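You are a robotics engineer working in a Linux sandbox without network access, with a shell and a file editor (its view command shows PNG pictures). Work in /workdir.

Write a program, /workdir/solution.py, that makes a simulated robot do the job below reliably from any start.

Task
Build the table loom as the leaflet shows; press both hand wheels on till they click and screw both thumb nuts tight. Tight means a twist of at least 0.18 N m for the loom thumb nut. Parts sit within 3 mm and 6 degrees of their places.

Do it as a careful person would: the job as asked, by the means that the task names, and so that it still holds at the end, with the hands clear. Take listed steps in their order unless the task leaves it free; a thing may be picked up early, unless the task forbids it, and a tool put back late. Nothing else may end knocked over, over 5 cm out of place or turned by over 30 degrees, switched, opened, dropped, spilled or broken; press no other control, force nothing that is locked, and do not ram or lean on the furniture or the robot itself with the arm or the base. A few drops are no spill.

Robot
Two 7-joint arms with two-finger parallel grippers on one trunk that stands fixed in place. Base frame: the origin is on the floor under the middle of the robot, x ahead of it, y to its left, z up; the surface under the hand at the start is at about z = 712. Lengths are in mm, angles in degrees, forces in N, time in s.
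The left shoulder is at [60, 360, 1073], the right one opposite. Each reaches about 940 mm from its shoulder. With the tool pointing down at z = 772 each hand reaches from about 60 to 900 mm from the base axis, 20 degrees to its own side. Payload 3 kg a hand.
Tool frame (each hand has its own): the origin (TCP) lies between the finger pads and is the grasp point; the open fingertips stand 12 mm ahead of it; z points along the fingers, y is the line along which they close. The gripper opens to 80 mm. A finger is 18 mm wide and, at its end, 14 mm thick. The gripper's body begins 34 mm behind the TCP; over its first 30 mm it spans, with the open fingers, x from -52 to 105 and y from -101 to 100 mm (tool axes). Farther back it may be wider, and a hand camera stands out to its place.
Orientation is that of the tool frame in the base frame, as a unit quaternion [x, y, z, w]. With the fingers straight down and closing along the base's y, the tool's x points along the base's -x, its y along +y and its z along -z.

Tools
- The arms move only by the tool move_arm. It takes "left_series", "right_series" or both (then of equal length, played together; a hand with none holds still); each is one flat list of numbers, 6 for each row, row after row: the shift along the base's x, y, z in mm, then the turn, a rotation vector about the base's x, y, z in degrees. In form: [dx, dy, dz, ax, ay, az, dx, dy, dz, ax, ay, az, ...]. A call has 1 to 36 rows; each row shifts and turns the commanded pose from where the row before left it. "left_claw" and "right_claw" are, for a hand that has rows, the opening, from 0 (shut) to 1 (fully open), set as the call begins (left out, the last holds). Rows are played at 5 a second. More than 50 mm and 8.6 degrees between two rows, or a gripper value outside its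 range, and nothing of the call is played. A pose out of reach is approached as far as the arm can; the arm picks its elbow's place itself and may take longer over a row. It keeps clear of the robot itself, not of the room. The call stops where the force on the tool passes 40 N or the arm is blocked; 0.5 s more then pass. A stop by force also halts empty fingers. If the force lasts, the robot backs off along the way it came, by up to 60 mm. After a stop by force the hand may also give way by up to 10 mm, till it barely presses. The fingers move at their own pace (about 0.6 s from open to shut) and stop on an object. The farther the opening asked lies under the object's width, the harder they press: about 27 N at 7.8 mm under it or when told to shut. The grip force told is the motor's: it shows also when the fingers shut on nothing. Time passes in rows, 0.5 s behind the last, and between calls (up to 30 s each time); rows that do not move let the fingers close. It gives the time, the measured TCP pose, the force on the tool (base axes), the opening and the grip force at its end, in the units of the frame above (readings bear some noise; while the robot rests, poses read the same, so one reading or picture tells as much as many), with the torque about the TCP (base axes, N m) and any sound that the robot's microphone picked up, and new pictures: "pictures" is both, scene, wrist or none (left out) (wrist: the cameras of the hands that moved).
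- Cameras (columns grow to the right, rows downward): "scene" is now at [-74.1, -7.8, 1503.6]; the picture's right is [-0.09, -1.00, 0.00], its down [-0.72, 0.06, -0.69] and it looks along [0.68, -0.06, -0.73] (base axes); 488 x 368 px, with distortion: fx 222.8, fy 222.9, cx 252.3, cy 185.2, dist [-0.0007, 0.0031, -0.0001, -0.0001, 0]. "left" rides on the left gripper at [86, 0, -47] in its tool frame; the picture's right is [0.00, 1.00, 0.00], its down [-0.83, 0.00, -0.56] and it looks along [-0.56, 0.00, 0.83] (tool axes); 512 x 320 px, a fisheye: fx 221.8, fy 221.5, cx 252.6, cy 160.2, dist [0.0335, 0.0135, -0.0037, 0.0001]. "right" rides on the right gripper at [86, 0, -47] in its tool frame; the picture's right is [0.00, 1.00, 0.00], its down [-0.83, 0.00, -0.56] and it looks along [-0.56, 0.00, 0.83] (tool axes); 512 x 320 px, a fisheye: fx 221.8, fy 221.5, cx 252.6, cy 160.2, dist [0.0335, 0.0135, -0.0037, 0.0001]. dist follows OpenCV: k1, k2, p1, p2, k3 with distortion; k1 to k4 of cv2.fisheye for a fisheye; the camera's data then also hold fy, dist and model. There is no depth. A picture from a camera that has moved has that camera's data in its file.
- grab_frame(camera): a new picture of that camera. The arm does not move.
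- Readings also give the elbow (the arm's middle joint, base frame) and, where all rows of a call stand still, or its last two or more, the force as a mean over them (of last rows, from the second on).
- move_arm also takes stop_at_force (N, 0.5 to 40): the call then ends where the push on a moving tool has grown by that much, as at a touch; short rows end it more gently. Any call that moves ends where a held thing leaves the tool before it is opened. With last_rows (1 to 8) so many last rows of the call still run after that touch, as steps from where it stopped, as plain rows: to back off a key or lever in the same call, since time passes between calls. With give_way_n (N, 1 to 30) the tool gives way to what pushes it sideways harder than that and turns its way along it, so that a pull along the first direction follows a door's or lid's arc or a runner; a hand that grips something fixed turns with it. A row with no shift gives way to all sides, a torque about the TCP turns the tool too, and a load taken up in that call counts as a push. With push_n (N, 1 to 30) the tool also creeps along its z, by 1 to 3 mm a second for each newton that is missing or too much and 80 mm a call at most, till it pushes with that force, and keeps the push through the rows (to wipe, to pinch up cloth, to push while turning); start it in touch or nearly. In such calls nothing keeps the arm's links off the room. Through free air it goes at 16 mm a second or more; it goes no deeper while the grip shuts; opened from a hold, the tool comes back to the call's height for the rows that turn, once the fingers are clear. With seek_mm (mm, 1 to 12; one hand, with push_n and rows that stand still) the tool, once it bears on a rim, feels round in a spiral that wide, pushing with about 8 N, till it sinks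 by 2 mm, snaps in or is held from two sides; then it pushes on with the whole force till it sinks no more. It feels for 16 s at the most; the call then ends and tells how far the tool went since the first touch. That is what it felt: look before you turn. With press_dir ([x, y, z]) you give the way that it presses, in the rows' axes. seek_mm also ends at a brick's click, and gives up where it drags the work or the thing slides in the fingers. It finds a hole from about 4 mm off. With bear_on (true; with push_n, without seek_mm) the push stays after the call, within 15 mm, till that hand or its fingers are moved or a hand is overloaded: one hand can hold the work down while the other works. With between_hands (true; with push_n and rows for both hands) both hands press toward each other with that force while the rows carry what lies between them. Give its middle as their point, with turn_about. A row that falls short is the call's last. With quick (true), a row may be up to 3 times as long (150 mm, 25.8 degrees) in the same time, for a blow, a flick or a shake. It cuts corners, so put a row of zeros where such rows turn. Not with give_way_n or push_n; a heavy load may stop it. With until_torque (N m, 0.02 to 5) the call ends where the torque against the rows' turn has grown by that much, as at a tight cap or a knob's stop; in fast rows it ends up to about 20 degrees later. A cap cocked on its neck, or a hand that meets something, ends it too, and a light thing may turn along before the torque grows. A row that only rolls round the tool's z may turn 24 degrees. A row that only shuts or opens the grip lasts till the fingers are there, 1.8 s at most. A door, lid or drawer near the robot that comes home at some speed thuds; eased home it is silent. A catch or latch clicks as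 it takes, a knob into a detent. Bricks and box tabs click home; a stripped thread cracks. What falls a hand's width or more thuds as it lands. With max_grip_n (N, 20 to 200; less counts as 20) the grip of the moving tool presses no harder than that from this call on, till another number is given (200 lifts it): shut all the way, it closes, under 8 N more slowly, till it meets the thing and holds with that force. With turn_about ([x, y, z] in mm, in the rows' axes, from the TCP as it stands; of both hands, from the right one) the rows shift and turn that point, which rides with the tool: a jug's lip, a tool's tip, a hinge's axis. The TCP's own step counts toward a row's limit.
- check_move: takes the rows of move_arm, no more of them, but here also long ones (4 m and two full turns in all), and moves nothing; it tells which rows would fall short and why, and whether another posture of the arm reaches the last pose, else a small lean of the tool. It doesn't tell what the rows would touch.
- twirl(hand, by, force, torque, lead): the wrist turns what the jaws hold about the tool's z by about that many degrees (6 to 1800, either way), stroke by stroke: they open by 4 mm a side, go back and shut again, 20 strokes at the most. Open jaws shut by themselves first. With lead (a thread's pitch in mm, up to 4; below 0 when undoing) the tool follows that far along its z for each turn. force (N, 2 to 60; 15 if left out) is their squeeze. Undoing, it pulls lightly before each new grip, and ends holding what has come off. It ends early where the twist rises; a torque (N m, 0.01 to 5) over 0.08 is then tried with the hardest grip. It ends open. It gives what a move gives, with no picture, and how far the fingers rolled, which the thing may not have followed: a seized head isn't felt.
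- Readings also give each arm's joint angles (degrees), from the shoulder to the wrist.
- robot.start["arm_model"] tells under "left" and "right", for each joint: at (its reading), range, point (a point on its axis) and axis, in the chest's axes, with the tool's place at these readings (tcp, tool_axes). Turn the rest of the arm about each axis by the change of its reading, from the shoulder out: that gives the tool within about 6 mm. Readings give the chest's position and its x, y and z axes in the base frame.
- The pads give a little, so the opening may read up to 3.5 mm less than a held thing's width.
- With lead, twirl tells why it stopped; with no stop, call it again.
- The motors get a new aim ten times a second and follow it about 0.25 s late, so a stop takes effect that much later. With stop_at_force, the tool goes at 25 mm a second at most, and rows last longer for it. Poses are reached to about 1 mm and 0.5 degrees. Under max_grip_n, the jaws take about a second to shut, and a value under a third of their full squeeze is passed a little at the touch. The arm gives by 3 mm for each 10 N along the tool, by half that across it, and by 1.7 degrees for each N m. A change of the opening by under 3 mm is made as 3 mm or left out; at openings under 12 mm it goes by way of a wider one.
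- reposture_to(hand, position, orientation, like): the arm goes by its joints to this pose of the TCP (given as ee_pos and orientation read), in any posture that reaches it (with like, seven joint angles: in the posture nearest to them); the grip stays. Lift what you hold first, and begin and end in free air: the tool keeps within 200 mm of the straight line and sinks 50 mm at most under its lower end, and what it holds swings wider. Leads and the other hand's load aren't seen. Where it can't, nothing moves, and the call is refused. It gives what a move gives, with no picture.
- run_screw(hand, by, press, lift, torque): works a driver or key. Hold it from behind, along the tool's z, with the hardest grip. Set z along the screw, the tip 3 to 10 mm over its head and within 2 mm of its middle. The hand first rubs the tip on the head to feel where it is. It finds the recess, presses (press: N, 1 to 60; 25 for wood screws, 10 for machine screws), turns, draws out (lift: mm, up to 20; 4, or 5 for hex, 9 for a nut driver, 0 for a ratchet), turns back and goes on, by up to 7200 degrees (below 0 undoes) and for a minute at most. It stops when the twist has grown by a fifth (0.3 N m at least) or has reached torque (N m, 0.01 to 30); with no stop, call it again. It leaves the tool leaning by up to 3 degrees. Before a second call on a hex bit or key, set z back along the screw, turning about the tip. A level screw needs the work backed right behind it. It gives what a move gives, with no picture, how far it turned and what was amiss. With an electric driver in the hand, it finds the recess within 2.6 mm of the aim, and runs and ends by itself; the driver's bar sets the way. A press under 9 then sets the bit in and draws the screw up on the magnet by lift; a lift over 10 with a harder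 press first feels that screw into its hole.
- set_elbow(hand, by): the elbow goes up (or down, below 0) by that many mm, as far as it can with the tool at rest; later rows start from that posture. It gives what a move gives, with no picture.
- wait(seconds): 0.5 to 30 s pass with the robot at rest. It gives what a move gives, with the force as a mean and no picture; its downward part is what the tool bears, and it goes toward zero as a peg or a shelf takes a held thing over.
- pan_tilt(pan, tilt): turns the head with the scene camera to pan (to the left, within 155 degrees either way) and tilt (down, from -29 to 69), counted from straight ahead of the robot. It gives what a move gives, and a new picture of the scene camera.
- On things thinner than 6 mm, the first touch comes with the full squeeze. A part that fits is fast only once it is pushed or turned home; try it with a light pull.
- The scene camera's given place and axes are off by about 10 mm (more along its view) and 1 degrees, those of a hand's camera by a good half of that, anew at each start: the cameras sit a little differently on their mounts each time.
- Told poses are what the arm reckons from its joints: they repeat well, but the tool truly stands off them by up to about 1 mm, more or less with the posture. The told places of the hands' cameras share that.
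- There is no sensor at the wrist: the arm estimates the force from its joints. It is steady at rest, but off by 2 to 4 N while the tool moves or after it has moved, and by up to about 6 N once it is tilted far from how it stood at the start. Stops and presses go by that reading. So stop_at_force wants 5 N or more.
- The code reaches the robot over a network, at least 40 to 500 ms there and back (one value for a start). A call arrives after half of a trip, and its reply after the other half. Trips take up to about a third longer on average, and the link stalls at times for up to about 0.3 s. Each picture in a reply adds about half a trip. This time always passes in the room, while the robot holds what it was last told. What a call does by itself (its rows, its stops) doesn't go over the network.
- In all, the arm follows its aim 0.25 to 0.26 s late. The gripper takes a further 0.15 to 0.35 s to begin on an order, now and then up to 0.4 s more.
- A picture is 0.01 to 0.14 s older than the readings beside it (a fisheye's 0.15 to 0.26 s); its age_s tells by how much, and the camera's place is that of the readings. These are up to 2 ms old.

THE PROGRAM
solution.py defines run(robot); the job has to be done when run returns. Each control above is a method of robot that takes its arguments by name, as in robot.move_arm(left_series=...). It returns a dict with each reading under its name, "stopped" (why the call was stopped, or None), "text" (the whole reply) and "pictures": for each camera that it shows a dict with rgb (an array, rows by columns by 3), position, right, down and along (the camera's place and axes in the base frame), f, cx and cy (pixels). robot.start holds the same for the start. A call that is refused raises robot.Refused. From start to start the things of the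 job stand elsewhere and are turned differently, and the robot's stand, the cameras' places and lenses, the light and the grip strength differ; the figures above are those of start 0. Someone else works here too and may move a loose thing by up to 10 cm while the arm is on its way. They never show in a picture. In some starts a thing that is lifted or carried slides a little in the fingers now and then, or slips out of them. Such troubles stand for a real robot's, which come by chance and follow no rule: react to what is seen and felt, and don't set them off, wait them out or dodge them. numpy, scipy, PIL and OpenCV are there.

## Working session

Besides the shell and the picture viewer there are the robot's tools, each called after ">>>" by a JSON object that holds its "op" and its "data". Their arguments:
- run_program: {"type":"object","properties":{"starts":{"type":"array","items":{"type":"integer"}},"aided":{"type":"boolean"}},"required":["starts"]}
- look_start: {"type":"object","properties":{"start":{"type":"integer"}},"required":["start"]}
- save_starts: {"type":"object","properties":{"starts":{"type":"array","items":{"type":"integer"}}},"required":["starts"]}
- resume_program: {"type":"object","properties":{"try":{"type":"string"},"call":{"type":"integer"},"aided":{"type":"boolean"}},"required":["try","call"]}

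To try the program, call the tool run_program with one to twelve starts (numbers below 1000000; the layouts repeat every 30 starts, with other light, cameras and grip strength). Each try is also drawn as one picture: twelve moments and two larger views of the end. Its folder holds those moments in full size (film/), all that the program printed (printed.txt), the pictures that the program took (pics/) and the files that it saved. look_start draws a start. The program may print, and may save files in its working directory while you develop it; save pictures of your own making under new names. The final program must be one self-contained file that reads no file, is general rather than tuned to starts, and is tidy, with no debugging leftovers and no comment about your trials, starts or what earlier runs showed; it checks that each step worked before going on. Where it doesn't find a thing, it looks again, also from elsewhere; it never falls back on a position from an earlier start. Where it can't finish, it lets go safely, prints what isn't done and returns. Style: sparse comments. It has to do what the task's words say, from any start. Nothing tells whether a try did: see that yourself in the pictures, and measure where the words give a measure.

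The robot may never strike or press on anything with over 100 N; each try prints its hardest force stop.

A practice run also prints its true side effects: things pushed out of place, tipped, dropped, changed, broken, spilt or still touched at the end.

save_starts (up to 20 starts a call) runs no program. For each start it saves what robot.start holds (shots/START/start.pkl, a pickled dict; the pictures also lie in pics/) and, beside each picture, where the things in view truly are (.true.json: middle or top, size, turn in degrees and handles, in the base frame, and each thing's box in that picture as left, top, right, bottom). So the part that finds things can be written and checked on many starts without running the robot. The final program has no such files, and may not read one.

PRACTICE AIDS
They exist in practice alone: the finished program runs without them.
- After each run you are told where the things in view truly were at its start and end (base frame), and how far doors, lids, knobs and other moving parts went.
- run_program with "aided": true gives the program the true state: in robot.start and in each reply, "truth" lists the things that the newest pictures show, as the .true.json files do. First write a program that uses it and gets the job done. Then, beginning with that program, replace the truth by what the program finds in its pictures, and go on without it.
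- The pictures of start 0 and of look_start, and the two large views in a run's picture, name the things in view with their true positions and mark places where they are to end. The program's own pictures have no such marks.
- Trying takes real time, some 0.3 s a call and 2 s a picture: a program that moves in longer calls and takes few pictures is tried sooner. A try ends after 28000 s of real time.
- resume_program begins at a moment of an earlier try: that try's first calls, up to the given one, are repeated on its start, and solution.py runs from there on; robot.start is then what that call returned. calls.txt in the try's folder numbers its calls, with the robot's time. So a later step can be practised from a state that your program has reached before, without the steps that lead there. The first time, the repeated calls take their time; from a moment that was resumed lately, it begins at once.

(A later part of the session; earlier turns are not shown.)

```bash
cd /workdir && cat src/f_find.py src/g_plan.py
```

```text
# ---------------------------------------------------------------- finding loose things

# How each kind of small thing may lie: its own direction that points up, and the yaws that tell it apart.
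HALF, FULL = range(0, 180, 20), range(0, 360, 20)
RESTS = {
    "key": [(Z, HALF), (X, FULL), (Y, FULL), (unit(X + Z), FULL), (-Z, HALF)],
    "nut": [(Z, [0]), (-Z, [0]), (unit(X + 1.7 * Z), range(0, 360, 45)), (X, HALF)],
    "shuttle": [(Z, HALF), (unit(Y + 2.5 * Z), FULL), (Y, FULL), (-Z, HALF)],
    "wheel": [(Z, FULL), (X, [0]), (-X, [0])],
}
# The colours that give each kind away, how high they lie and how wide their patch is.
SIGNS = {"key": (("dark",), 14, 7), "nut": (("brass", "yellow"), 9, 7), "shuttle": (("purple",), 16, 4),
         "wheel": (("red",), 15, 9)}


def upright(up):
    return turn(X, 180) if up @ Z < -0.999 else swing(up, Z)


def ground(points):
    """The height of the table, the mat or the base under points in the kit's frame."""
    x, y = points[..., 0], np.abs(points[..., 1])
    on_mat = (x > MAT_X[0]) & (x < MAT_X[1]) & (y < MAT_Y[1])
    return np.where((np.abs(x) < 75) & (y < 125), 0, np.where(on_mat, MAT_Z, TABLE_Z))


def votes(views, points, colours, things):
    """For each point of a lattice the share of the views that show one of the colours there."""
    yes, total = 0, 0.3
    for view in views:
        pixels, seen = view.sees(points, things)
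        weight = seen * (250 / norm(points - view.eye)) ** 2
        yes, total = yes + weight * sample(view.mask(*colours), pixels), total + weight
    return (yes / total).astype(np.float32)


def spots(kind, views, kit, things):
    """Where things of this kind may lie, the likeliest place first."""
    colours, height, size = SIGNS[kind]
    cell = 2.5
    points = lattice(np.arange(-232, 230, cell), np.arange(-520, 520, cell), 0)
    points[..., 2] = cv2.blur(ground(points), (7, 7)) + height
    points = apply(kit, points)
    share = votes(views, points, colours, things) ** 2
    blob = cv2.GaussianBlur(share, (0, 0), size / cell) - 0.7 * cv2.GaussianBlur(share, (0, 0), 3 * size / cell)
    peaks = np.argwhere((blob == cv2.dilate(blob, np.ones((15, 15)))) & (blob > 0.04))
    return sorted(((blob[i, j], points[i, j]) for i, j in peaks), key=lambda p: -p[0])


def track(views, thing, others, spread, tries=400, frame=None):
    """The thing as the views show it near its present pose, and a mark for the match (about 0 to 2)."""
    fit = Fit(views, [thing], others, shift(thing.middle) if frame is None else frame, spread, tries)
    thing, mark = thing.at(fit.move @ thing.pose), fit.support + fit.score
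    for view in views if thing.kind == "shuttle" else []:
        face = np.sign(thing.pose[:3, 2] @ (view.eye - thing.middle))
        yarn = sample(view.mask("purple"), view.project(apply(thing.pose, 8 * face * Z))[None, None]).item()
        mark += (0.4 * face * yarn - 0.3) / len(views)
    return thing, mark


def settled(thing, kit):
    """The thing laid flat on the ground, if it nearly lies so."""
    ups = [s * up for up, _ in RESTS[thing.kind] if np.abs(up).max() == 1 for s in (1, -1)]
    up = thing.pose[:3, :3] @ min(ups, key=lambda up: angle(up, thing.pose[2, :3]))
    pose = shift(thing.middle) @ swing(up, Z) @ shift(-thing.middle) @ thing.pose
    corners = apply(inv(kit) @ pose, thing.shape.corners)
    lifts = np.unique(ground(corners)) - corners[:, 2].min()
    lift = lifts[np.abs(lifts).argmin()]
    return thing.at(shift(lift * Z) @ pose) if angle(up, Z) < 12 and abs(lift) < 4 else None


def alike(a, b):
    """Whether two poses of a thing fill much the same space."""
    p, q = (apply(t.pose, t.shape.corners) for t in (a, b))
    return norm(p[:, None] - q).min(1).max() < 0.25 * a.shape.radius


def identify(kind, spot, views, kit, others):
    """Marks and likely poses for a thing of this kind near a spot, the best first."""
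    shape, floor = SHAPES[kind], apply(kit, Z * ground(apply(inv(kit), spot)))[2]
    guesses, found = [], []
    for up, yaws in RESTS[kind]:
        row = []
        for yaw in yaws:
            pose = turn(Z, yaw) @ upright(up) @ shift(-shape.point.mean(0))
            thing = Thing(kind, shift(*spot[:2], floor - apply(pose, shape.corners)[:, 2].min()) @ pose)
            fit = Fit(views, [thing], others, shift(thing.middle), (3, 3, 2, 3, 3, 6), 300, ())
            row.append((fit.score, thing.at(fit.move @ thing.pose)))
        guesses += sorted(row, key=lambda g: -g[0])[:3]
    for _, thing in sorted(guesses, key=lambda g: -g[0])[:9]:
        thing, mark = track(views, thing, others, (1.5, 1.5, 1.5, 6, 6, 5))
        found.append((mark - 0.15, thing))
        if thing := settled(thing, kit):
            found.append(track(views, thing, others, (1, 1, 0.6, 0.1, 0.1, 3))[::-1])
    return sorted(found, key=lambda f: -f[0])


def footprints(kind, views, kit, things):
    """Rough poses for a large part that lies flat, from the patch of its colour."""
    shape, colours, cell, found = SHAPES[kind], COLOURS.get(kind, ("wood",)), 3.0, []
    points = lattice(np.arange(-232, 230, cell), np.arange(-520, 520, cell), MAT_Z + 15)
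    own, green = (votes(views, apply(kit, points), c, things) for c in (colours, ("green",)))
    evidence = own * (ground(points) == MAT_Z if "wood" in colours else 1) - green
    for up, yaw in itertools.product({"beam": [Z], "rod": [Z], "bar": [Z, -Z]}.get(kind, [Y]), range(0, 360, 10)):
        pose, patch = turn(Z, yaw) @ upright(up) @ shift(-shape.middle), np.zeros((101, 101), np.float32)
        for piece in shape.pieces:
            cv2.fillConvexPoly(patch, cv2.convexHull((apply(pose, piece)[:, 1::-1] / cell + 50.5).astype(np.int32)), 1)
        score = cv2.filter2D(evidence, -1, 2 * patch - cv2.dilate(patch, np.ones((5, 5))))
        place = points[np.unravel_index(score.argmax(), score.shape)]
        found.append((score.max(), Thing(kind, kit @ shift(place - 4 * Z) @ pose)))
    return [thing for _, thing in sorted(found, key=lambda f: -f[0])[:8]]


def home_in(views, thing, others):
    """The mark and the pose of a large part whose place is only roughly known."""
    for spread in (8, 4, 1.5):
        thing, mark = track(views, thing, others, np.full(6, spread), 1500)
    return mark, thing


def bystanders(views, kit, things):
    """Blocks that stand for the leaflet, which leans back, and for books or the like beside the mat."""
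    cell, found = 2.5, []
    floor = lattice(np.arange(-200, 400, cell), np.arange(-680, 680, cell), TABLE_Z + 4)
    off_mat = ground(floor) == TABLE_Z
    for colours, lean in ((("white", "cream", "dark"), 28), (("maroon", "red", "blue"), 0)):
        share = cv2.blur(votes(views, apply(kit, floor), colours, things), (3, 3))
        patch = cv2.morphologyEx(((share > 0.45) & off_mat).astype(np.uint8), cv2.MORPH_CLOSE, np.ones((5, 5)))
        for outline in cv2.findContours(patch, cv2.RETR_EXTERNAL, cv2.CHAIN_APPROX_NONE)[0]:
            if cv2.contourArea(outline) * cell ** 2 < 5000:
                continue
            rim = floor[outline[:, 0, 1], outline[:, 0, 0]]
            away = heading(rim.mean(0) - np.clip(rim.mean(0), (MAT_X[0], MAT_Y[0], 0), (MAT_X[1], MAT_Y[1], 0)))
            lines = []
            for yaw in np.arange(away - 35, away + 35, 0.5):
                x = apply(turn(Z, -yaw), rim)[:, 0]
                lines += [((np.abs(x - d) < 2.5).sum(), yaw, d) for d in x.min() + np.arange(0, 50, 1.0)]
            _, yaw, distance = max(lines)
            frame = turn(Z, yaw) @ shift(distance + cell, 0, TABLE_Z)
            x, y, _ = apply(inv(frame), rim).T
            ends = y[np.abs(x) < 12].min() - 3, y[np.abs(x) < 12].max() + 3
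            frame = kit @ frame @ turn(Y, lean)
            wall = lattice(np.arange(56, 300, 2.0), np.linspace(*ends, 20)[4:-4], 130)[..., ::-1]
            height = 330
            for view in [] if lean else views:
                pixels, seen = view.sees(apply(frame, wall), things)
                clear = (seen & (sample(view.mask(*colours), pixels) < 0.3)).mean(1) > 0.8
                height = wall[clear, 0, 2].min(initial=height)
            found.append(Thing("bystander", frame, Shape([box((0 if lean else -10, 200), ends, (0, height))], 50)))
    return found

# ---------------------------------------------------------------- planning

class Seat:
    """A part's place in the kit's frame; `entry` leads from there to where the part is still free."""

    def __init__(self, kind, pose, entry, turns=(np.eye(4), turn(Z, 180))):
        self.kind, self.pose, self.entry, self.turns = kind, pose, entry, turns
        self.part, self.done, self.fast, self.clicks = None, False, False, 0

    def __str__(self):
        x, y = self.pose[:2, 3].tolist()
        words = ["near" * (-70 < x < 0), "far" * (x > 0), "left" * (y > 20), "right" * (y < -20), self.kind]
        return " ".join(filter(None, words))


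def leaflet():
    across = turn(Z, 90)
    return ([Seat("side", shift(x, 0, 0) @ across, 17 * Z) for x in (-60, 60)]
            + [Seat("beam", shift(0, y, 30), 36 * Z, [np.eye(4)]) for y in (100, -100)]
            + [Seat("key", shift(x, y, 51) @ across, 19 * Z) for y in (100, -100) for x in (60, -60)]
            + [Seat("wheel", shift(-83, y, 30), -17 * X, [turn(X, a) for a in range(-30, 31, 15)]) for y in (100, -100)]
            + [Seat("rod", shift(0, y, 42), 22 * Z) for y in (62, -62)]
            + [Seat("blue heddle", shift(0, 16, 20), 88 * Z), Seat("yellow heddle", shift(0, -16, 20), 88 * Z),
               Seat("bar", shift(0, 0, 107), 27 * Z)]
            + [Seat("nut", shift(x, 0, 124.5), 11 * Z, [turn(Z, a) for a in range(0, 360, 90)]) for x in (60, -60)]
            + [Seat("shuttle", shift(0, 0, 115), 12 * Z)])


def grasps(*families):
    """Tool poses in a part's frame, the widths gripped and their costs."""
    rows = [(frame @ tool((0, 0, 0), yaw, lean) @ shift(x, 0, -back), width,
             cost + (back - backs[0]) ** 2 / 40 + abs(x) / 5)
            for frame, width, leans, backs, asides, cost in families
            for yaw, lean, back, x in itertools.product((0, 180), leans, backs, asides)]
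    return [np.array(column) for column in zip(*rows)]


SLIGHT, ROUND, FINE = range(-30, 31, 10), range(-180, 180, 15), range(-178, 180, 4)
SELDOM = 3.0
GRASPS = {
    "side": grasps((shift(0, 0, 92), 12, SLIGHT[1:-1], [0, 3], [0], 0)),
    "beam": grasps(*[(shift(x, 0, 0), 25, SLIGHT, [3, 6], [0], abs(x) / 20) for x in (0, -25, 25)]),
    "rod": grasps(*[(shift(x, 0, 0) @ turn(X, roll), 15.5, SLIGHT, [6, 7.5, 9], [0], abs(roll) / 15 + abs(x) / 20)
                    for roll in (0, -5, 5, -9, 9) for x in (0, -25, 25)]),
    "blue heddle": grasps((shift(0, 0, 76), 9.4, SLIGHT[1:-1], [0], [0], 0)),
    "key": grasps((shift(0, 0, 5), 18.4, ROUND, [2, 5, 8], [0], 0),
                  (shift(0, 0, 6) @ turn(Z, 90), 26, ROUND, [2, 5, 8, 11], [0], 0.3),
                  (turn(X, 90), 26, ROUND, [3, 6, 9], [0], 0.8),
                  (shift(0, 0, 5), 18.4, FINE, [6, 9], [-4, 0, 4], SELDOM),
                  (shift(0, 0, 5) @ turn(Z, 90), 26, FINE, [6, 9], [-4, 0, 4], SELDOM)),
    "wheel": grasps((np.eye(4), 39, ROUND, [2, 5, 8], [0], 0)),
    "bar": grasps(*[(shift(x, 0, 0), 52, SLIGHT, [3, 6, 9], [0], abs(x) / 15) for x in (0, -25, 25)]),
    "nut": grasps(*[(shift(0, 0, 2) @ turn(Z, yaw), 24, leans, backs, asides, 0) for yaw in range(0, 180, 20)
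                    for leans, backs, asides in ((ROUND, [5, 8, 11], [0]), (ROUND[10:15], [8, 11], [-4, 4]))]),
    "shuttle": grasps(*[(shift(x, 0, 0), 22, ROUND[8:17], [6, 9, 12], [0], abs(x) / 12) for x in (0, -12, 12)],
                      (turn(X, 90), 16.5, ROUND, [4, 8], [0], 0.5), (turn(X, 180), 22, SLIGHT, [6, 9], [0], 0)),
}
GRASPS["yellow heddle"] = GRASPS["blue heddle"]
# By how much the closing fingers may roll and turn a thing on the ground.
SKEWS = {"key": ([0, -10, 10], [0, -12, 12, -18, 18, -24, 24]), "nut": ([0, -8, 8, -15, 15], [0]),
         "shuttle": ([0, -10, 10, -20, 20], [0, -20, 20, -38, 38, -50, 50]),
         "beam": ([0, -12, 12], [0, -20, 20]), "rod": ([0], [0, -20, 20]), "bar": ([0, -10, 10], [0])}

HAND = Boxes.around(mirrored([box(9, (0, 14), (-6, 12)), box(10, (1, 20), (-15, -6)), box(10.5, (1, 26), (-35, -15))], 1)
                    + [box(22, 103, (-48, -33)), box(28, 103, (-60, -48)), box(34, 104, (-110, -60)),
                       box((-54, -28), 17, (-80, -43)), box((70, 107), 17, (-80, -41)), box((30, 102), 17, (-125, -65)),
                       box(52, 52, (-260, -110)), box(95, 95, (-400, -230))])
JAWS = np.array([Y] * 3 + [-Y] * 3 + [0 * Y] * 8) / 2


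def clearance(boxes, poses, obstacles, openings=None, rise=0.0):
    """For each pose how far the boxes keep from the obstacles."""
    poses, gaps = np.array(poses), [np.zeros(0)]
    centres = boxes.centre + np.zeros((len(poses), 1, 1))
    if openings is not None:
        centres = centres + JAWS * np.reshape(openings, (-1, 1, 1))
    for k in range(0, len(poses), 60):
        R, p = poses[k:k + 60, :3, :3], poses[k:k + 60, None, :3, 3]
        group = Boxes((centres[k:k + 60] @ R.transpose(0, 2, 1) + p).reshape(-1, 3),
                      (R[:, None] @ boxes.axes).reshape(-1, 3, 3), np.tile(boxes.half, (len(R), 1)))
        gaps.append(group.gaps(obstacles, 16.0, rise).reshape(len(R), -1).min(1))
    return np.concatenate(gaps)


def leaning(poses):
    return np.degrees(np.arccos(np.clip(-poses[..., 2, 2], -1, 1)))


def squared(reach, hold):
    """The tool's pose in a thing's frame once the pads have turned and pushed the thing onto the hold's closing line."""
    T = shift(hold[:3, 3]) @ swing(reach[:3, 1], hold[:3, 1]) @ shift(-hold[:3, 3]) @ reach
    return T @ shift(0, (hold - T)[:3, 3] @ hold[:3, 1], 0)


def ways_up(thing):
    """The thing's own directions that may point up at a stopover, the best first."""
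    lying = max(np.vstack([np.eye(3), -np.eye(3)]), key=lambda up: up @ thing.pose[2, :3])
    return [Z] + ([] if lying[2] > 0 else [X, Y] if lying[2] < 0 else [lying])


class Move:
    """One pick and place: `reach` and `hold` are tool poses in the thing's frame before and after the fingers shut."""

    def __init__(self, cost, arm, reach, hold, width, opening, goal, seat):
        self.cost, self.arm, self.reach, self.hold = cost, arm, reach, hold
        self.width, self.opening, self.goal, self.seat = width, opening, goal, seat


class Scene:
    """What is known to stand where, and what the arms can do among it."""

    def __init__(self, kit, arms):
        self.kit, self.arms, self.seats = kit, arms, leaflet()
        self.mat, self.base = Thing("mat", kit, MAT), Thing("base", kit, BASE)
        self.holders = [Thing("holder", kit, shape) for shape in HOLDERS]
        self.parts = [Thing(kind, kit @ pose) for kind, pose in NESTS]
        self.room = [Thing("table", kit, TABLE)]
        self.failures, self.lost = [], []

    def move_kit(self, move):
        self.kit = move @ self.kit
        for thing in [self.mat, self.base] + self.standing():
            thing.pose = move @ thing.pose

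    def standing(self, but=None):
        held = [arm.load for arm in self.arms]
        return self.holders + [t for t in self.parts if t is not but and t not in held]

    def screens(self, but=None):
        return [self.base] + self.standing(but) + self.room[1:]

    def obstacles(self, but=None, until=None):
        """Boxes around everything, with the loom built up to a seat if one is given."""
        coming = self.seats[:self.seats.index(until)] if until else []
        ghosts = [Thing(s.kind, self.kit @ s.pose) for s in coming if not s.part and s.kind != until.kind]
        return Boxes.join([t.boxes for t in [self.mat, self.room[0]] + self.screens(but) + ghosts])

    def strain(self, poses, openings, obstacles, least=0.5, shut=None):
        """For each arm and tool pose how awkward it is to come down to; infinite where it can't be had."""
        openings = np.broadcast_to(openings, len(poses))
        cost = np.full((len(self.arms), len(poses)), np.inf)
        i = np.nonzero((leaning(poses) < 66) & (openings < 80.1))[0]
        gap = clearance(HAND, poses[i], obstacles, openings[i], RISE)
        i, gap = i[gap > least], gap[gap > least]
        if shut is not None:
            gap = np.minimum(gap, clearance(HAND, poses[i], obstacles, shut[i]) + 1)
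            i, gap = i[gap > least], gap[gap > least]
        for k, arm in enumerate(self.arms if len(i) else []):
            q, margin = arm.chain.solve(poses[i])
            ease = (leaning(poses[i]) / 45) ** 2 + 3 / (gap + 0.5) + 5 / (np.abs(margin) + 1) + np.maximum(-q[:, 5], 0) / 15
            for pose in [pose for who, pose in self.failures if who is arm]:
                apart = ((poses[i] - pose) ** 2 * (1, 1, 1, 1e-4)).sum((1, 2))
                ease += 3 * np.exp(-apart / 0.3)
            cost[k, i] = np.where(margin > 1.5, ease, np.inf)
        return cost

    def pickups(self, thing, until=None):
        """For each arm and grasp the least cost of taking the thing, with the reach and the opening for that."""
        holds, widths, costs = GRASPS[thing.kind]
        obstacles, plain = self.obstacles(thing, until), shift(-thing.middle) @ thing.pose @ holds
        across = unit(np.cross(plain[:, :3, 1], Z))
        cost = np.full((len(self.arms), len(holds)), np.inf)
        reach, opening = np.zeros(cost.shape + (4, 4)), np.zeros(cost.shape)
        if clearance(thing.shape.boxes, [shift(0, 0, 25) @ thing.pose], obstacles, None, RISE)[0] < -4:
            return cost, reach, opening
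        for roll, skew, play in itertools.product(*SKEWS.get(thing.kind, ([0], [0])), (16, 7)):
            poses = plain.copy()
            poses[:, :3] = Rotation.from_rotvec(np.radians(roll) * across).as_matrix() @ plain[:, :3]
            poses = shift(thing.middle) @ turn(Z, skew) @ poses
            slant = np.radians(np.hypot(roll, skew))
            breadth = (widths + 18 * np.sin(slant)) / np.cos(slant) + play
            extra = costs + abs(skew) / 18 + abs(roll) / 10 + (16 - play) / 12
            i = np.nonzero(extra + (leaning(poses) / 45) ** 2 < np.minimum(cost.min() + 2.2, cost.min(0) - 0.3))[0]
            total = np.full(cost.shape, np.inf)
            total[:, i] = self.strain(poses[i], breadth[i], obstacles, shut=widths[i]) + extra[i]
            k, g = np.nonzero(total < cost)
            cost[k, g], reach[k, g], opening[k, g] = total[k, g], inv(thing.pose) @ poses[g], breadth[g]
        return cost, reach, opening

    def free_places(self, thing):
        """Roomy places on the mat that the loom won't crowd, the handiest first."""
        places = lattice(np.arange(-170, 41, 15), np.arange(-325, 326, 15), MAT_Z).reshape(-1, 3)
        places = places[(places[:, 0] < -140) | (np.abs(places[:, 1]) > 220)]
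        posts = Boxes.around([box(1, 1, (0, 40)) + p for p in places]).at(self.kit)
        room = posts.gaps(Boxes.join([t.boxes for t in self.screens(thing)]), 42.0)
        merit, chosen = room - np.abs(apply(self.kit, places)[:, 1] + 100) / 30 - places[:, 0] / 30, []
        for i in np.argsort(-merit):
            if all(norm(places[i] - p) > 120 for p in chosen):
                chosen.append(places[i])
        return chosen[:4]

    def stopovers(self, thing, place, up):
        """Poses in the kit's frame that set the thing down at a free place."""
        poses = [turn(Z, yaw) @ upright(up) for yaw in range(0, 360, 30)]
        poses = np.array([shift(place - Z * apply(T, thing.shape.corners)[:, 2].min()) @ T for T in poses])
        gaps = clearance(thing.shape.boxes, self.kit @ poses, Boxes.join([t.boxes for t in self.screens(thing)]))
        return poses[gaps > 8]

    def plan(self, thing, seats, aside=False):
        """The first move on the thing's cheapest way to one of the seats; with `aside`, on a way with a stopover."""
        holds, widths, costs = GRASPS[thing.kind]
        cost, reach, opening = self.pickups(thing)
        used = np.isfinite(cost).any(0) | (costs < SELDOM)
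        holds, widths, costs = holds[used], widths[used], costs[used]
        cost, reach, opening = cost[:, used], reach[:, used], opening[:, used]
        obstacles, moves = self.obstacles(thing, seats[0]), []

        def offer(goal, seat, rest):
            k, g = np.unravel_index((cost + rest).argmin(), cost.shape)
            if np.isfinite(cost[k, g] + rest[k, g]) and not (aside and seat):
                moves.append(Move(cost[k, g] + rest[k, g], self.arms[k], reach[k, g], holds[g], widths[g], opening[k, g],
                                  goal, seat))
            return rest

        onward = np.min([offer(s.pose @ T, s, self.strain(self.kit @ s.pose @ T @ holds, widths + RELEASE, obstacles))
                         for s in seats for T in s.turns], 0)
        detour = 1.5 + 2 * min(thing.handled, 2)
        for place, (level, up) in itertools.product(self.free_places(thing), enumerate(ways_up(thing))):
            if all(m.cost > cost.min() + (detour + 3.5) * (1 + level) for m in moves) and np.isfinite(cost.min()):
                for goal in self.stopovers(thing, place, up):
                    there = self.strain(self.kit @ goal @ holds, widths + 14, obstacles)
                    onward = np.minimum(onward, offer(goal, None, there + detour + (there + costs + onward).min()))
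        return min(moves, key=lambda m: m.cost, default=None)

    def resting_place(self, arm):
        """Where, in the kit's frame, an arm can put its load down as it holds it now."""
        thing, places = arm.load, [(99, inv(self.kit) @ arm.load.origin)]
        for place in self.free_places(thing) if thing.kind in LOOSE else []:
            for level, up in enumerate(ways_up(thing)):
                goals = self.stopovers(thing, place, up)
                cost = self.strain(self.kit @ goals @ arm.hold, arm.width + 14, self.obstacles())[self.arms.index(arm)]
                places += zip(cost + 2 * level + len(places) / 20, goals)
        return min(places, key=lambda p: p[0])[1]

    def viewpoints(self, thing, taken, distances):
        """Arms and tool poses for a look at the thing from a new side, the best first."""
        choices = list(itertools.product(range(-180, 180, 30), (8, 30, 50), distances))
        poses = np.array([facing(thing.middle, *c) for c in choices])
        cost = self.strain(poses, 80.0, self.obstacles(), 12)
        probes = thing.middle + np.vstack([np.eye(3), -np.eye(3)[:2]]) * min(thing.shape.radius * 0.6, 12)
        screens = [t for t in self.screens(thing) if norm(t.middle - thing.middle) < t.shape.radius + 150]
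        for j in np.nonzero(np.isfinite(cost).any(0))[0]:
            eye = apply(poses[j], EYE)
            hidden = np.any([t.hides(eye, probes, 0) for t in screens] + [np.zeros(5, bool)], 0).mean()
            new = min([angle(eye - thing.middle, view.eye - thing.middle) for view in taken] + [55])
            cost[:, j] += 5 * hidden - new / 16 + choices[j][2] / 70
            cost[:, j] += [norm(step(arm.aim, poses[j]) * (1, 1, 1, 3, 3, 3)) / 700 for arm in self.arms]
        order = np.dstack(np.unravel_index(np.argsort(cost, None), cost.shape))[0]
        return [(self.arms[k], poses[j]) for k, j in order if np.isfinite(cost[k, j])]

    def press_postures(self, wheel):
        """Ways for one hand to hold the far side by its post while the other's fingertips touch the wheel."""
        obstacles = self.obstacles(self.seats[1].part)
        holds = np.array([self.kit @ tool((60, 0, 93), yaw, lean) for yaw in (90, -90) for lean in range(-30, 31, 10)])
        face, presses = apply(inv(self.kit), wheel.middle) - 8 * X, []
        for roll, lean, yaw in itertools.product(range(-45, 46, 15), (15, 30, 45), range(-180, 180, 15)):
            T = turn(X, roll) @ turn(Y, -lean) @ tool((0, 0, 0), yaw)
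            tips = apply(T, box(9, 14, (12,)))
            weight = np.exp(2 * (tips[:, 0] - tips[:, 0].max()))
            presses.append(self.kit @ shift(face - (tips[:, 0].max(), *(weight @ tips / weight.sum())[1:])) @ T)
        presses = np.array(presses)
        hold_cost = self.strain(holds, 30.0, obstacles)
        press_cost = self.strain(shift(-6 * self.kit[:3, 0]) @ presses, 0.0, obstacles, 4.5) - (leaning(presses) / 55) ** 2
        ways = []
        for h, p in ((0, 1), (1, 0)):
            i, j = np.nonzero(np.isfinite(hold_cost[h]))[0], np.nonzero(np.isfinite(press_cost[p]))[0]
            if len(i) and len(j):
                a, b = self.arms[h].chain.balls(holds[i]), self.arms[p].chain.balls(presses[j])
                for m, own in zip(i, a):
                    apart = (norm(own[:, None, :3] - b[:, None, :, :3]) - own[:, None, 3] - b[:, None, :, 3]).min((1, 2))
                    cost = hold_cost[h, m] + press_cost[p, j] + np.maximum(70 - apart, 0) ** 2 / 800
                    ways += [(cost[n], self.arms[h], holds[m], self.arms[p], presses[j[n]]) for n in np.argsort(cost)[:2]]
        return [way[1:] for way in sorted(ways, key=lambda w: w[0])]


RELEASE, RISE = 7.0, 160.0
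LOOSE = ("key", "nut", "shuttle")
```

```bash
cd /workdir && cat src/h_look.py
```

```text
# ---------------------------------------------------------------- getting about and looking

TABLE_HEIGHT = 712.0
# What the left hand looks at for an overview, and from where: x, y, yaw, tilt, distance. The right one mirrors it.
OVERVIEW = [(-60, 340, 0, 12, 250), (-60, 230, -75, 52, 265), (-70, 270, 60, 45, 265), (50, 190, 10, 25, 245),
            (-100, 90, 0, 10, 225), (70, 40, -20, 50, 270), (20, 20, -90, 28, 225), (-130, 110, -150, 30, 245)]
SEEN, GLIMPSED = 0.7, 0.38
ROOM = 14.0


def raised(T, z):
    return shift(0, 0, max(z - T[2, 3], 0)) @ T


class Observer:
    """Moves the hands through free air and keeps the scene true to what their cameras see."""

    def __init__(self, robot):
        self.link = Link(robot)
        self.arms = [Arm(self.link, name) for name in ("left", "right")]
        self.scene = Scene(np.eye(4), self.arms)
        self.askew = False

    def room(self, arm, poses, opening):
        obstacles = self.scene.obstacles()
        gaps = [clearance(HAND, poses, obstacles, width) for width in (opening, arm.width)]
        if arm.load:
            gaps.append(clearance(arm.load.shape.boxes, poses @ inv(arm.hold), obstacles))
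        return np.min(gaps)

    def glide(self, arm, *goals, **options):
        goal = goals[-1]
        if norm(step(arm.aim, goal)) < 0.4 and options.get("opening") is None:
            return
        for way in (goals, [goal]):
            stopped = arm.go(*way, **options)
            self.check_load(arm)
            if not stopped and not arm.misses(goal):
                # Each move lands a little off, so the aim is only trimmed toward the reading.
                arm.aim = stepped(goal, 0.2 * step(goal, arm.pose))
                return
            arm.aim = arm.pose
            if stopped:
                break
        self.scene.failures.append((arm, goal))
        arm.cramped = True
        raise Trouble(f"the {arm.name} hand did not get through: {stopped or 'out of reach'}")

    def unwind(self, arm):
        """Takes an arm that has wound itself up back to its plain posture."""
        here, home = arm.chain.solve([arm.pose, arm.home])[0]
        limit, arm.cramped = 35 if arm.cramped else np.inf if arm.load else 110, False
        if np.abs(arm.reading("joint angles") - here).max() > limit:
            above = raised(arm.aim, arm.home[2, 3])
            for goal in above, shift(step(above, arm.home)[:3] / 2) @ above:
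                arm.go(goal, pace=25)
                self.check_load(arm)
            self.link.call("reposture_to", hand=arm.name, position=arm.home[:3, 3].tolist(), like=home.tolist(),
                           orientation=Rotation.from_matrix(arm.home[:3, :3]).as_quat().tolist())
            arm.aim = arm.pose
            self.check_load(arm)

    def check_load(self, arm):
        if arm.load and (arm.width < arm.gripped / 2 or "left the" in (self.link.state["stopped"] or "")):
            thing, arm.load, self.askew = arm.load, None, True
            thing.pose = arm.pose @ inv(arm.hold)
            self.lose(thing)

    def lose(self, thing):
        self.scene.parts.remove(thing)
        self.scene.lost.append(thing)
        for seat in self.scene.seats:
            if seat.part is thing:
                seat.part, seat.done = None, False
        raise Trouble(f"lost the {thing.kind}")

    def crossing(self, arm, start, end):
        """Poses from start to end; the lean is taken off on the way if the wrist would come near to straight."""
        q, margin = arm.chain.solve(arm.line(start, end))
        plain = len(q) < 3 or margin.min() > 1.5 and q[:, 5].min() > 8
        return [start, end] if plain else [start, arm.chain.eased(start), arm.chain.eased(end), end]

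    def make_way(self, arm):
        """Sends the other arm home; if its way is blocked, this one goes first."""
        for other in [a for a in self.arms if a is not arm and a.misses(a.home)]:
            if not attempt(self.travel, other, other.home, None, False):
                self.travel(arm, arm.home, alone=False)
                self.travel(other, other.home, alone=False)

    def travel(self, arm, goal, opening=None, alone=True):
        """Goes up as far as needed, across and down; with `alone`, the other arm gets out of the way first."""
        if alone:
            self.make_way(arm)
        alone = not any(other.misses(other.home) for other in self.arms if other is not arm)
        if alone or arm.cramped:
            self.unwind(arm)
        for z in np.arange(min(arm.aim[2, 3], goal[2, 3]), self.scene.kit[2, 3] + 420, 15):
            way = [raised(arm.aim, z), raised(goal, z)]
            way = self.crossing(arm, *way) if alone else way
            poses = way[:1] + [T for A, B in zip(way, way[1:]) for T in arm.line(A, B, 12)]
            if self.room(arm, poses, arm.width if opening is None else opening) >= ROOM:
                break
        self.glide(arm, way[0], pace=25)
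        try:
            self.glide(arm, *way[1:], opening=opening, rest=1)
        except Trouble:
            self.scene.failures += [(arm, goal)] * arm.cramped
            raise
        self.glide(arm, goal, pace=20, rest=1)

    def look(self, arm, near):
        """A picture, by which the kit's frame is also trimmed around a point."""
        view, scene = arm.snap(), self.scene
        loom = [scene.base] + [s.part for s in scene.seats if s.done and s.kind in ("side", "bar")]
        x, y, _ = np.abs(apply(inv(scene.kit), near))
        for fixed in [loom] * int(x < 100 and y < 130) + [loom + [scene.mat] + scene.holders]:
            others = [t for t in scene.screens() if t not in fixed]
            others += [arm.load.at(arm.pose @ inv(arm.hold))] if arm.load else []
            fit = Fit([view], fixed, others, shift(near), (1.5, 1.5, 0.7, 0, 0, 0.3))
            if fit.support > 0.25 and fit.count > 150:
                scene.move_kit(fit.move)
                break
        return view

    def look_at(self, thing, taken, distances):
        for arm, pose in self.scene.viewpoints(thing, taken, distances)[:1]:
            self.travel(arm, pose, 80)
            return self.look(arm, thing.middle)
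        raise Trouble(f"no view of the {thing.kind}")

    def overview(self, arm):
        views, obstacles = [], self.scene.obstacles()
        for x, y, yaw, tilt, distance in OVERVIEW:
            wish = self.scene.kit @ facing((x, arm.side * y, 0), arm.side * yaw, tilt, distance)
            back = unit((arm.chain.point[0] - wish[:3, 3]) * (1, 1, 0))
            poses = np.array([shift(d * back + h * Z) @ wish for h in range(0, 101, 20) for d in range(0, 200, 20)])
            for pose in poses[(arm.chain.solve(poses)[1] > 5) & (clearance(HAND, poses, obstacles, 80) > ROOM)][:1]:
                self.travel(arm, pose, 80)
                views.append(arm.snap())
        return views

    def find_kit(self):
        views = [View(picture) for picture in self.link.state["pictures"].values()]
        for pan in (0, -40, 40, None):
            kit, score = find_mat(views, TABLE_HEIGHT)
            if score > 0.3:
                return kit
            if pan is not None:
                views.append(View(self.link.call("pan_tilt", pan=pan, tilt=45)["pictures"]["scene"]))
        raise Trouble("the mat with the loom's parts is not in sight")

    def survey(self):
        scene, views = self.scene, []
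        scene.move_kit(self.find_kit() @ inv(scene.kit))
        for arm in self.arms:
            own = self.overview(arm)
            arm.cast = colour_cast(own)
            for view in own:
                view.cast = arm.cast
            things = [t.at(inv(scene.kit) @ t.pose) for t in [scene.mat, scene.base] + scene.standing()]
            arm.offset, kit, support = calibrate(own, things, scene.kit)
            scene.move_kit(kit @ inv(scene.kit))
            if support < 0.2:
                raise Trouble("the loom's parts can't be made out")
            views += own
        scene.room[0].pose = scene.kit
        scene.room[1:] = bystanders(views, scene.kit, scene.standing())
        for thing in scene.parts:
            seen, mark = track(self.nearest(views, thing.middle, thing), thing, scene.screens(thing), (1.5, .7, .4, .5, .5, .7))
            thing.pose, thing.origin, thing.sure = seen.pose, seen.pose, mark > SEEN
        for kind in LOOSE:
            self.discover(kind, views)

    def nearest(self, views, point, but=None):
        clear = [v for v in views if v.sees(point[None, None], self.scene.screens(but))[1].all()]
        return sorted(clear or views, key=lambda v: norm(v.eye - point))[:3]

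    def missing(self, kind):
        return sum(s.kind == kind for s in self.scene.seats) - sum(t.kind == kind for t in self.scene.parts)

    def discover(self, kind, views, guesses=()):
        """Adds the missing things of a kind that the views show."""
        scene = self.scene
        if kind in RESTS:
            found = [identify(kind, spot, self.nearest(views, spot), scene.kit, scene.screens())[0]
                     for _, spot in spots(kind, views, scene.kit, scene.standing())[:self.missing(kind) + 3]]
        else:
            found = [home_in(self.nearest(views, t.middle), t, scene.screens())
                     for t in [*guesses, *footprints(kind, views, scene.kit, scene.screens())]]
        for mark, thing in sorted(found, key=lambda f: -f[0]):
            known = any(t.kind == kind and norm(t.middle - thing.middle) < 15 for t in scene.parts)
            if mark > (SEEN if kind in RESTS else 0.9) and self.missing(kind) and not known:
                thing.sure = False
                scene.parts.append(thing)

    def search(self, kind, last=None):
        """Looks for missing things, first below where one was last, then all over the mat."""
        views, missing, guesses = [], self.missing(kind), []
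        if last:
            corners = apply(inv(self.scene.kit) @ last.pose, last.shape.corners)
            foot = np.r_[corners[:, :2].mean(0), corners[:, 2].min() - 4]
            fall = np.clip(foot, (MAT_X[0], MAT_Y[0], MAT_Z), (MAT_X[1] + 40, MAT_Y[1], MAT_Z)) - foot
            guesses = [last.at(shift(self.scene.kit[:3, :3] @ fall) @ last.pose), last.at(last.origin)]
        for k in range(4 if last else 0):
            views.append(self.look_at(guesses[0], views, (230, 280)))
            if k:
                self.discover(kind, views[-3:], guesses)
                if self.missing(kind) < missing:
                    return
        self.discover(kind, [view for arm in self.arms for view in self.overview(arm)], guesses)
        if self.missing(kind) == missing:
            raise Trouble(f"a {kind} can't be found")

    def inspect(self, thing):
        """Looks from several sides until it is clear how the thing lies."""
        scene, views = self.scene, []
        for k in range(4):
            views.append(self.look_at(thing, views, thing.shape.radius + np.array([100, 130, 170])))
            mark, best = track(views, thing, scene.screens(thing), (1.5, 1.5, 1, 3, 3, 3))[::-1]
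            found = [(mark - 0.1, best)]
            if k and thing.kind in RESTS:
                found += identify(thing.kind, thing.middle, views, scene.kit, scene.screens(thing))
            mark, best = max(found, key=lambda f: f[0])
            rival = max([m for m, t in found if not alike(t, best)], default=0)
            if k and mark > SEEN:
                thing.pose = best.pose
                if mark > rival + 0.12 or k == 3:
                    thing.sure = True
                    return
            elif k:
                break
        self.lose(thing)
```

```bash
cd /workdir && cat src/i_build.py
```

```text
# ---------------------------------------------------------------- building

TWIST, STROKE = 0.28, 150
WHEEL_HOME, NUT_HOME = -81.5, 118.5
TALL = ("side", "blue heddle", "yellow heddle")
PATIENCE = 12


def least_mark(thing):
    """Wooden parts stand out less against the wooden loom."""
    return GLIMPSED if "wood" in COLOURS.get(thing.kind, ("wood",)) else 0.8


class Builder(Observer):
    def descend(self, arm, goal):
        """Lowers the open hand by feel; gives whether the way was free."""
        for pace in (5, 3, 3):
            if not arm.feel(goal, pace) or arm.pose[2, 3] < goal[2, 3] + 2.5:
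                return True
            arm.go(shift(0, 0, 2) @ arm.aim)
        return False

    def seize(self, arm, goal, least, most):
        """Goes down and shuts the fingers; comes back unless they meet something of a width in that range."""
        start, opening = arm.aim, arm.width
        if self.descend(arm, goal) and least < arm.grip(0) < most:
            return True
        self.scene.failures.append((arm, goal))
        arm.grip(opening)
        arm.go(start, pace=15)
        return False

    def grasp(self, thing, move):
        """Looks at the thing from just above it, and takes it."""
        arm, scene = move.arm, self.scene
        tips = apply(thing.pose @ move.reach, box(9, move.opening / 2 + 14, (12,)))[:, 2].min()
        above = shift(0, 0, max(35, apply(thing.pose, thing.shape.corners)[:, 2].max() + 16 - tips))
        self.travel(arm, above @ thing.pose @ move.reach, move.opening)
        view = self.look(arm, thing.middle)
        seen, mark = track([view], thing, scene.screens(thing), (1.5, 1.5, 0.4, 0.7, 0.7, 50 / thing.shape.radius))
        thing.sure = False
        if mark < SEEN or norm(seen.middle - thing.middle) > 4:
            raise Trouble(f"the {thing.kind} is not as last seen")
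        thing.pose = seen.pose
        self.glide(arm, above @ thing.pose @ move.reach)
        if not self.seize(arm, thing.pose @ move.reach, move.width - 3, move.opening - 4):
            raise Trouble(f"no grip on the {thing.kind}")
        reach = inv(thing.pose) @ arm.pose
        thing.origin, arm.load, arm.gripped, arm.slid = thing.pose, thing, arm.width, arm.width > move.width + 2.5
        arm.hold = arm.first_hold = reach if arm.slid else squared(reach, move.hold)

    def lift(self, arm, by):
        stuck = arm.feel(shift(by) @ arm.aim, 5, 25)
        self.check_load(arm)
        if stuck:
            raise Trouble(f"the {arm.load.kind} is stuck")

    def gauge(self, arm, near):
        """Looks how the load sits between the fingers; gives whether it has stayed as it was."""
        view, thing, hold = self.look(arm, near), arm.load, arm.first_hold
        down = arm.pose @ turn(Y, np.degrees(np.arctan2(-arm.pose[2, 0], -arm.pose[2, 2])))
        # It has stayed put, sunk under its weight, or been pushed about; the wilder guess has to fit clearly better.
        tries = [track([view], thing.at(arm.pose @ inv(hold)), self.scene.screens(), spread, 800, down)
                 for spread in ((1, 0.4, 0.7, 0.4, 1.5, 0.4), (1, 0.4, 5, 0.4, 1, 0.4), (4, 0.4, 4, 0.4, 9, 0.4))]
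        k = np.argmax([mark * trust for (_, mark), trust in zip(tries, (1, 0.87, 0.72))])
        seen, mark = tries[k]
        if mark > GLIMPSED:
            arm.hold = inv(seen.pose) @ arm.pose
            arm.first_hold = arm.hold if k else hold
        moved = norm(apply(inv(arm.first_hold), thing.shape.corners) - apply(inv(hold), thing.shape.corners)).max()
        doubtful = k == 2 and thing.kind not in LOOSE or thing.kind in TALL and (moved > 5 or mark < least_mark(thing))
        arm.slid |= abs(arm.width - arm.gripped) > 2.5 or doubtful and thing.handled < 3
        return not arm.slid and moved < 4

    def jiggle(self, arm):
        """Rubs the load round on what it has met, so that it may drop in."""
        turns = np.arange(1, 17) * np.pi / 4
        here = shift(0, 0, -2) @ arm.aim
        arm.play([shift(min(a / 4, 2) * np.array([np.cos(a), np.sin(a), 0])) @ here @ turn(Z, 0.5 * np.sin(1.5 * a))
                  for a in turns] + [here, arm.aim])

    def lower(self, arm, goal, entry, exact):
        """Leads the load to its goal by feel; gives whether it got there."""
        way, short, wheel = -unit(entry), np.inf, abs(entry[2]) < 1
        may_jiggle = exact and arm.load.kind in ("side", "key", "shuttle")
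        for _ in range(6):
            touched = arm.feel(shift((3 if wheel else 6) * way) @ goal @ arm.hold, 3)
            self.check_load(arm)
            before, short = short, step(arm.pose, goal @ arm.hold)[:3] @ way
            # A wheel that misses its stub first pushes the beam ahead of it, so it has to get beyond its goal.
            if not touched or short < (-1.5 if wheel else 0.5):
                return True
            if short > before - 0.7 or wheel and short < 6:
                if not (may_jiggle and min(5, 0.2 * norm(entry)) <= short < 12):
                    return not wheel and short < min(5, 0.2 * norm(entry))
                self.jiggle(arm)
                may_jiggle = False
            elif short > 6 and not self.gauge(arm, goal[:3, 3]):
                break
        return False

    def fits(self, arm, goal):
        """Whether the load is still held well enough for its seat."""
        pose = self.scene.kit @ goal @ arm.hold
        return not arm.slid and clearance(HAND, [pose], self.scene.obstacles(), arm.width)[0] > -1.5

    def put(self, arm, goal, entry, exact=True):
        """Brings the load into a pose in the kit's frame, against the direction of `entry`; gives whether it got there."""
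        scene = self.scene
        before, near = shift(entry) @ goal, apply(scene.kit, goal[:3, 3])
        self.travel(arm, shift(0, 0, 20) @ scene.kit @ before @ arm.hold)
        self.gauge(arm, near)
        for aside in [0 * Y, 0 * Y] + [s * axis for axis in (np.cross(Y, unit(entry)), Y) for s in (-1.8, 1.8)]:
            for _ in range(3):
                if exact and not self.fits(arm, goal):
                    return False
                self.glide(arm, scene.kit @ before @ arm.hold, pace=10, rest=1)
                steady = self.gauge(arm, near)
                if norm(step(arm.aim, scene.kit @ before @ arm.hold)) < 2 and (steady or not exact):
                    break
            self.glide(arm, scene.kit @ shift(aside) @ before @ arm.hold)
            start = arm.aim
            if self.lower(arm, scene.kit @ shift(aside) @ goal, scene.kit[:3, :3] @ entry, exact):
                return True
            arm.feel(start, 5, 25)
            self.askew |= exact and aside.any()
        return False

    def let_go(self, arm, way):
        thing, arm.load = arm.load, None
        thing.pose, thing.handled, thing.sure = arm.pose @ inv(arm.hold), thing.handled + 1, not arm.slid
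        arm.grip(arm.width + RELEASE)
        arm.go(shift(32 * way) @ arm.aim, pace=10, rest=1)

    def set_down(self, arm, goal):
        """Puts the load on the mat or back into its holder, if need be on whatever it meets there."""
        thing = arm.load
        if not self.put(arm, goal, (15 if thing.kind in LOOSE else 25) * Z, exact=False):
            arm.slid = True
            self.descend(arm, shift(0, 0, -40) @ arm.aim)
        self.let_go(arm, Z)
        thing.pose = self.scene.kit @ goal

    def shows_seated(self, seat, views):
        """Whether the views show the seat's part in its place, and where they show it."""
        thing, others = seat.part, self.scene.screens(seat.part)
        frame, play = shift(thing.middle) @ turn(rotvec(self.scene.kit)), np.array([1 + 2 * (thing.kind == "wheel"), 0.7, 0.7])
        (_, mark), (seen, rival) = (track(views, thing, others, k * np.r_[play, np.full(3, 30 / thing.shape.radius)], 800, frame)
                                    for k in (1, 4))
        miss = step(thing.pose, seen.pose)
        close = rival < mark + 0.12 or norm(miss[:3] / play) < 3 and norm(miss[3:]) < 4
        return mark > least_mark(thing) and close, seen.pose

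    def check_seat(self, seat, views):
        """Makes sure that the seat's part is in its place, from more sides if in doubt."""
        thing = seat.part
        thing.pose = min((self.scene.kit @ seat.pose @ T for T in seat.turns), key=lambda T: norm(step(T, thing.pose)))
        for k in range(3):
            if k == len(views):
                views.append(self.look_at(thing, views, thing.shape.radius + np.array([100, 130, 170])))
            seated, pose = self.shows_seated(seat, views)
            if seated:
                return
        seat.done = False
        if not seat.fast:
            seat.part, thing.pose, thing.sure = None, pose, False
        raise Trouble(f"the {thing.kind} does not sit right")

    def carry(self, thing, seats, aside=False):
        if not thing.sure:
            self.inspect(thing)
        move = self.scene.plan(thing, seats, aside)
        thing.setbacks += 1
        if not move:
            thing.sure = False
            self.slide_heddles(thing)
            raise Trouble(f"no way to take the {thing.kind}")
        arm, seat = move.arm, move.seat
        self.grasp(thing, move)
        self.lift(arm, 25 * Z)
        thing.setbacks, clicks = 0, self.link.clicks
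        if arm.slid or not seat:
            return self.set_down(arm, self.scene.resting_place(arm) if arm.slid else move.goal)
        if not self.put(arm, move.goal, seat.entry):
            raise Trouble(f"the {thing.kind} does not go in")
        self.let_go(arm, unit(self.scene.kit[:3, :3] @ seat.entry))
        view = self.look(arm, thing.middle)
        seat.part, seat.clicks = thing, clicks
        self.confirm(seat, view)

    def confirm(self, seat, *views):
        self.check_seat(seat, list(views))
        seat.done = seat.kind not in ("wheel", "nut")

    def spare(self, kind):
        seated = [s.part for s in self.scene.seats]
        return [t for t in self.scene.parts if t.kind == kind and t not in seated]

    def free_seats(self, kind):
        return [s for s in self.scene.seats if s.kind == kind and not s.part]

    def clear_way(self):
        """Sets aside the loose things that the rising loom would shut in."""
        scene = self.scene
        for thing in [t for kind in LOOSE for t in self.spare(kind) if not t.handled and t.setbacks < 4]:
            x, y, _ = apply(inv(scene.kit), thing.middle)
            if x > -150 and abs(y) < 230:
                if not thing.sure:
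                    self.inspect(thing)
                seats = self.free_seats(thing.kind)
                if x > 0 and scene.pickups(thing)[0].min() > 5:
                    self.slide_heddles(thing)
                if scene.pickups(thing, seats[0])[0].min() > scene.pickups(thing)[0].min() + 1.5:
                    self.carry(thing, seats, aside=True)

    def slide_heddles(self, thing):
        """Draws the heddles forward into the next holder, if that opens the way to the thing."""
        scene = self.scene
        goals = {t: shift(-58, y, MAT_Z) @ turn(Z, yaw)
                 for kind, y, yaw in (("blue heddle", 225, 0), ("yellow heddle", 167.5, 3)) for t in self.spare(kind)}
        rests = [t.pose for t in goals]
        for t, goal in goals.items():
            t.pose = scene.kit @ goal
        cost, lanes = scene.pickups(thing)[0].min(), [t.boxes for t in goals]
        for t, pose in zip(goals, rests):
            t.pose = pose
        blockers = [t for kind in LOOSE for t in self.spare(kind) if any(t.boxes.gaps(lane).min() < 6 for lane in lanes)]
        if cost >= scene.pickups(thing)[0].min() - 1 or any(np.isinf(scene.pickups(t)[0].min()) for t in blockers):
            return
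        for t in blockers:
            self.carry(t, self.free_seats(t.kind), aside=True)
        for t, goal in goals.items():
            if norm(step(t.pose, scene.kit @ goal)) > 8:
                self.slide(t, goal)

    def slide(self, heddle, goal):
        scene = self.scene
        holds = np.array([tool((42, 0, 83), yaw, lean) for yaw in (0, 180) for lean in SLIGHT])
        cost = sum(scene.strain(pose @ holds, 25.0, scene.obstacles(heddle)) for pose in (heddle.pose, scene.kit @ goal))
        k, j = np.unravel_index(cost.argmin(), cost.shape)
        if np.isfinite(cost[k, j]):
            arm = self.arms[k]
            self.grasp(heddle, Move(cost[k, j], arm, holds[j], holds[j], 9.4, 25.0, goal, None))
            arm.feel(scene.kit @ goal @ arm.hold)
            self.check_load(arm)
            self.let_go(arm, Z)

    def straighten(self):
        """Sets the sides upright in their slots by shutting the fingers on their studs."""
        scene, self.askew = self.scene, False
        for seat in [s for s in scene.seats[:2] if s.part and self.free_seats("bar")]:
            poses = np.array([tool((seat.pose[0, 3], 0, 118), yaw, lean) for yaw in (90, -90) for lean in SLIGHT])
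            cost = scene.strain(scene.kit @ poses, 50.0, scene.obstacles(seat.part))
            k, j = np.unravel_index(cost.argmin(), cost.shape)
            if np.isfinite(cost[k, j]):
                arm = self.arms[k]
                self.travel(arm, shift(0, 0, 35) @ scene.kit @ poses[j], 50)
                self.look(arm, apply(scene.kit, poses[j, :3, 3]))
                if self.seize(arm, scene.kit @ poses[j], 3, 9):
                    arm.grip(30)
                    arm.go(shift(0, 0, 35) @ arm.aim, pace=15)

    def press(self, seat):
        """Pushes a wheel along its stub till it clicks, while the other hand holds the loom."""
        scene, clicks = self.scene, seat.clicks
        for holder, hold, presser, touch in scene.press_postures(seat.part)[:1]:
            way = scene.kit[:3, 0]
            self.travel(holder, shift(0, 0, 60) @ hold, 60)
            if not self.seize(holder, hold, 9, 15):
                raise Trouble("no hold on the loom")
            try:
                holder.go(shift(0, 0, -4) @ hold, pace=1)
                self.travel(presser, shift(-22 * way) @ touch, 0, alone=False)
                presser.go(shift(-5 * way) @ touch, pace=6)
                rest = presser.force
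                for depth in np.arange(-3.5, 24, 1.5):
                    stopped = presser.go(shift(depth * way) @ touch)
                    beyond = step(touch, presser.pose)[:3] @ way
                    if stopped or self.link.clicks > clicks or (rest - presser.force) @ way > 33 or beyond > 12:
                        break
                presser.go(shift(-22 * way) @ touch, pace=5)
            finally:
                holder.go(hold, pace=1)
                holder.grip(30)
                holder.go(shift(0, 0, 60) @ hold, pace=15)
            attempt(self.travel, presser, presser.home, None, False)
            scene.failures += [(presser, touch)] * (self.link.clicks == clicks)
        if self.link.clicks == clicks:
            self.check_seat(seat, [])
            raise Trouble("the wheel does not click")
        seat.pose[0, 3], seat.done, seat.fast, self.askew = WHEEL_HOME, True, True, not self.free_seats("wheel")

    def twist(self, arm, rest):
        """Turns the nut in small steps with a firm grip; gives whether it bore the full twist."""
        start, borne = arm.aim, 0
        arm.grip(0, max_grip_n=36)
        for deg in range(3, 76, 3):
            arm.go(start @ turn(Z, deg))
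            borne = borne + 1 if arm.reading("ft_torque")[2] - rest > TWIST else 0
            if borne == 2:
                break
        arm.grip(34)
        arm.go(start)
        return borne == 2

    def tighten(self, seat):
        """Runs a nut down with a light grip, stroke by stroke, and then twists it tight."""
        scene, nut = self.scene, seat.part
        poses = np.array([tool((*seat.pose[:2, 3], NUT_HOME + 10), yaw) for yaw in range(180, -180, -15)])
        cost = scene.strain(scene.kit @ poses, 38.0, scene.obstacles(nut))
        cost += [np.abs(arm.chain.split(scene.kit @ poses)[2] + 45) / 30 for arm in self.arms]
        cost = np.max([np.roll(cost, -k, 1) for k in range(STROKE // 15 + 1)], 0)
        k, j = np.unravel_index(cost.argmin(), cost.shape)
        arm, rests = self.arms[k], []
        self.travel(arm, shift(0, 0, 30) @ scene.kit @ poses[j] @ turn(Z, STROKE / 2), 38)
        seen, mark = track([self.look(arm, nut.middle)], nut, scene.screens(nut), (1.5, 1.5, 1.5, 1, 1, 0))
        start = shift((seen.middle - nut.middle) * (1, 1, 0) * (mark > SEEN)) @ scene.kit @ poses[j]
        arm.go(shift(0, 0, 20) @ start, pace=10)
        for _ in range(24 if self.descend(arm, start) else 0):
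            rests.append(arm.reading("ft_torque")[2])
            if seat.done or arm.grip(0, max_grip_n=20) < 20:
                break
            seat.fast = True
            resists = arm.go(start @ turn(Z, STROKE), until_torque=0.2)
            arm.grip(34)
            arm.go(start)
            seat.done = bool(resists) and self.twist(arm, np.mean(rests[-8:]))
        arm.grip(38, max_grip_n=200)
        arm.go(shift(0, 0, 35) @ arm.aim, pace=10, rest=1)
        seat.pose[2, 3] = NUT_HOME if seat.fast else seat.pose[2, 3]
        self.check_seat(seat, [self.look(arm, nut.middle)])
        if not seat.done:
            raise Trouble("the nut does not get tight")

    def advance(self, seat):
        scene = self.scene
        while scene.lost:
            thing = scene.lost.pop()
            self.search(thing.kind, thing)
        if seat.part:
            return {"wheel": self.press, "nut": self.tighten}.get(seat.kind, self.confirm)(seat)
        if seat.kind == "side":
            self.clear_way()
        if self.askew:
            self.straighten()
        if not self.spare(seat.kind):
            self.search(seat.kind)
        thing = min(self.spare(seat.kind), key=lambda t: (t.setbacks // 2, -apply(inv(scene.kit), t.middle)[1]))
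        self.carry(thing, self.free_seats(seat.kind) if seat.kind == "key" else [seat])

    def free_hands(self):
        for arm in self.arms:
            if arm.load:
                self.set_down(arm, self.scene.resting_place(arm))

    def withdraw(self):
        self.free_hands()
        for arm in self.arms:
            self.travel(arm, arm.home, alone=False)

    def undone(self):
        return [seat for seat in self.scene.seats if not seat.done]

    def build(self):
        if not (attempt(self.survey) or attempt(self.survey)):
            return
        fewest, idle = len(self.undone()), 0
        while self.undone() and idle < PATIENCE:
            if attempt(self.free_hands):
                attempt(self.advance, self.undone()[0])
            idle = 0 if len(self.undone()) < fewest else idle + 1
            fewest = min(fewest, len(self.undone()))
        any(attempt(self.withdraw) for _ in range(3))


def run(robot):
    builder = Builder(robot)
    builder.build()
    undone = ", ".join(map(str, builder.undone()))
    print(f"Not done: {undone}." if undone else "The loom is built.")
```

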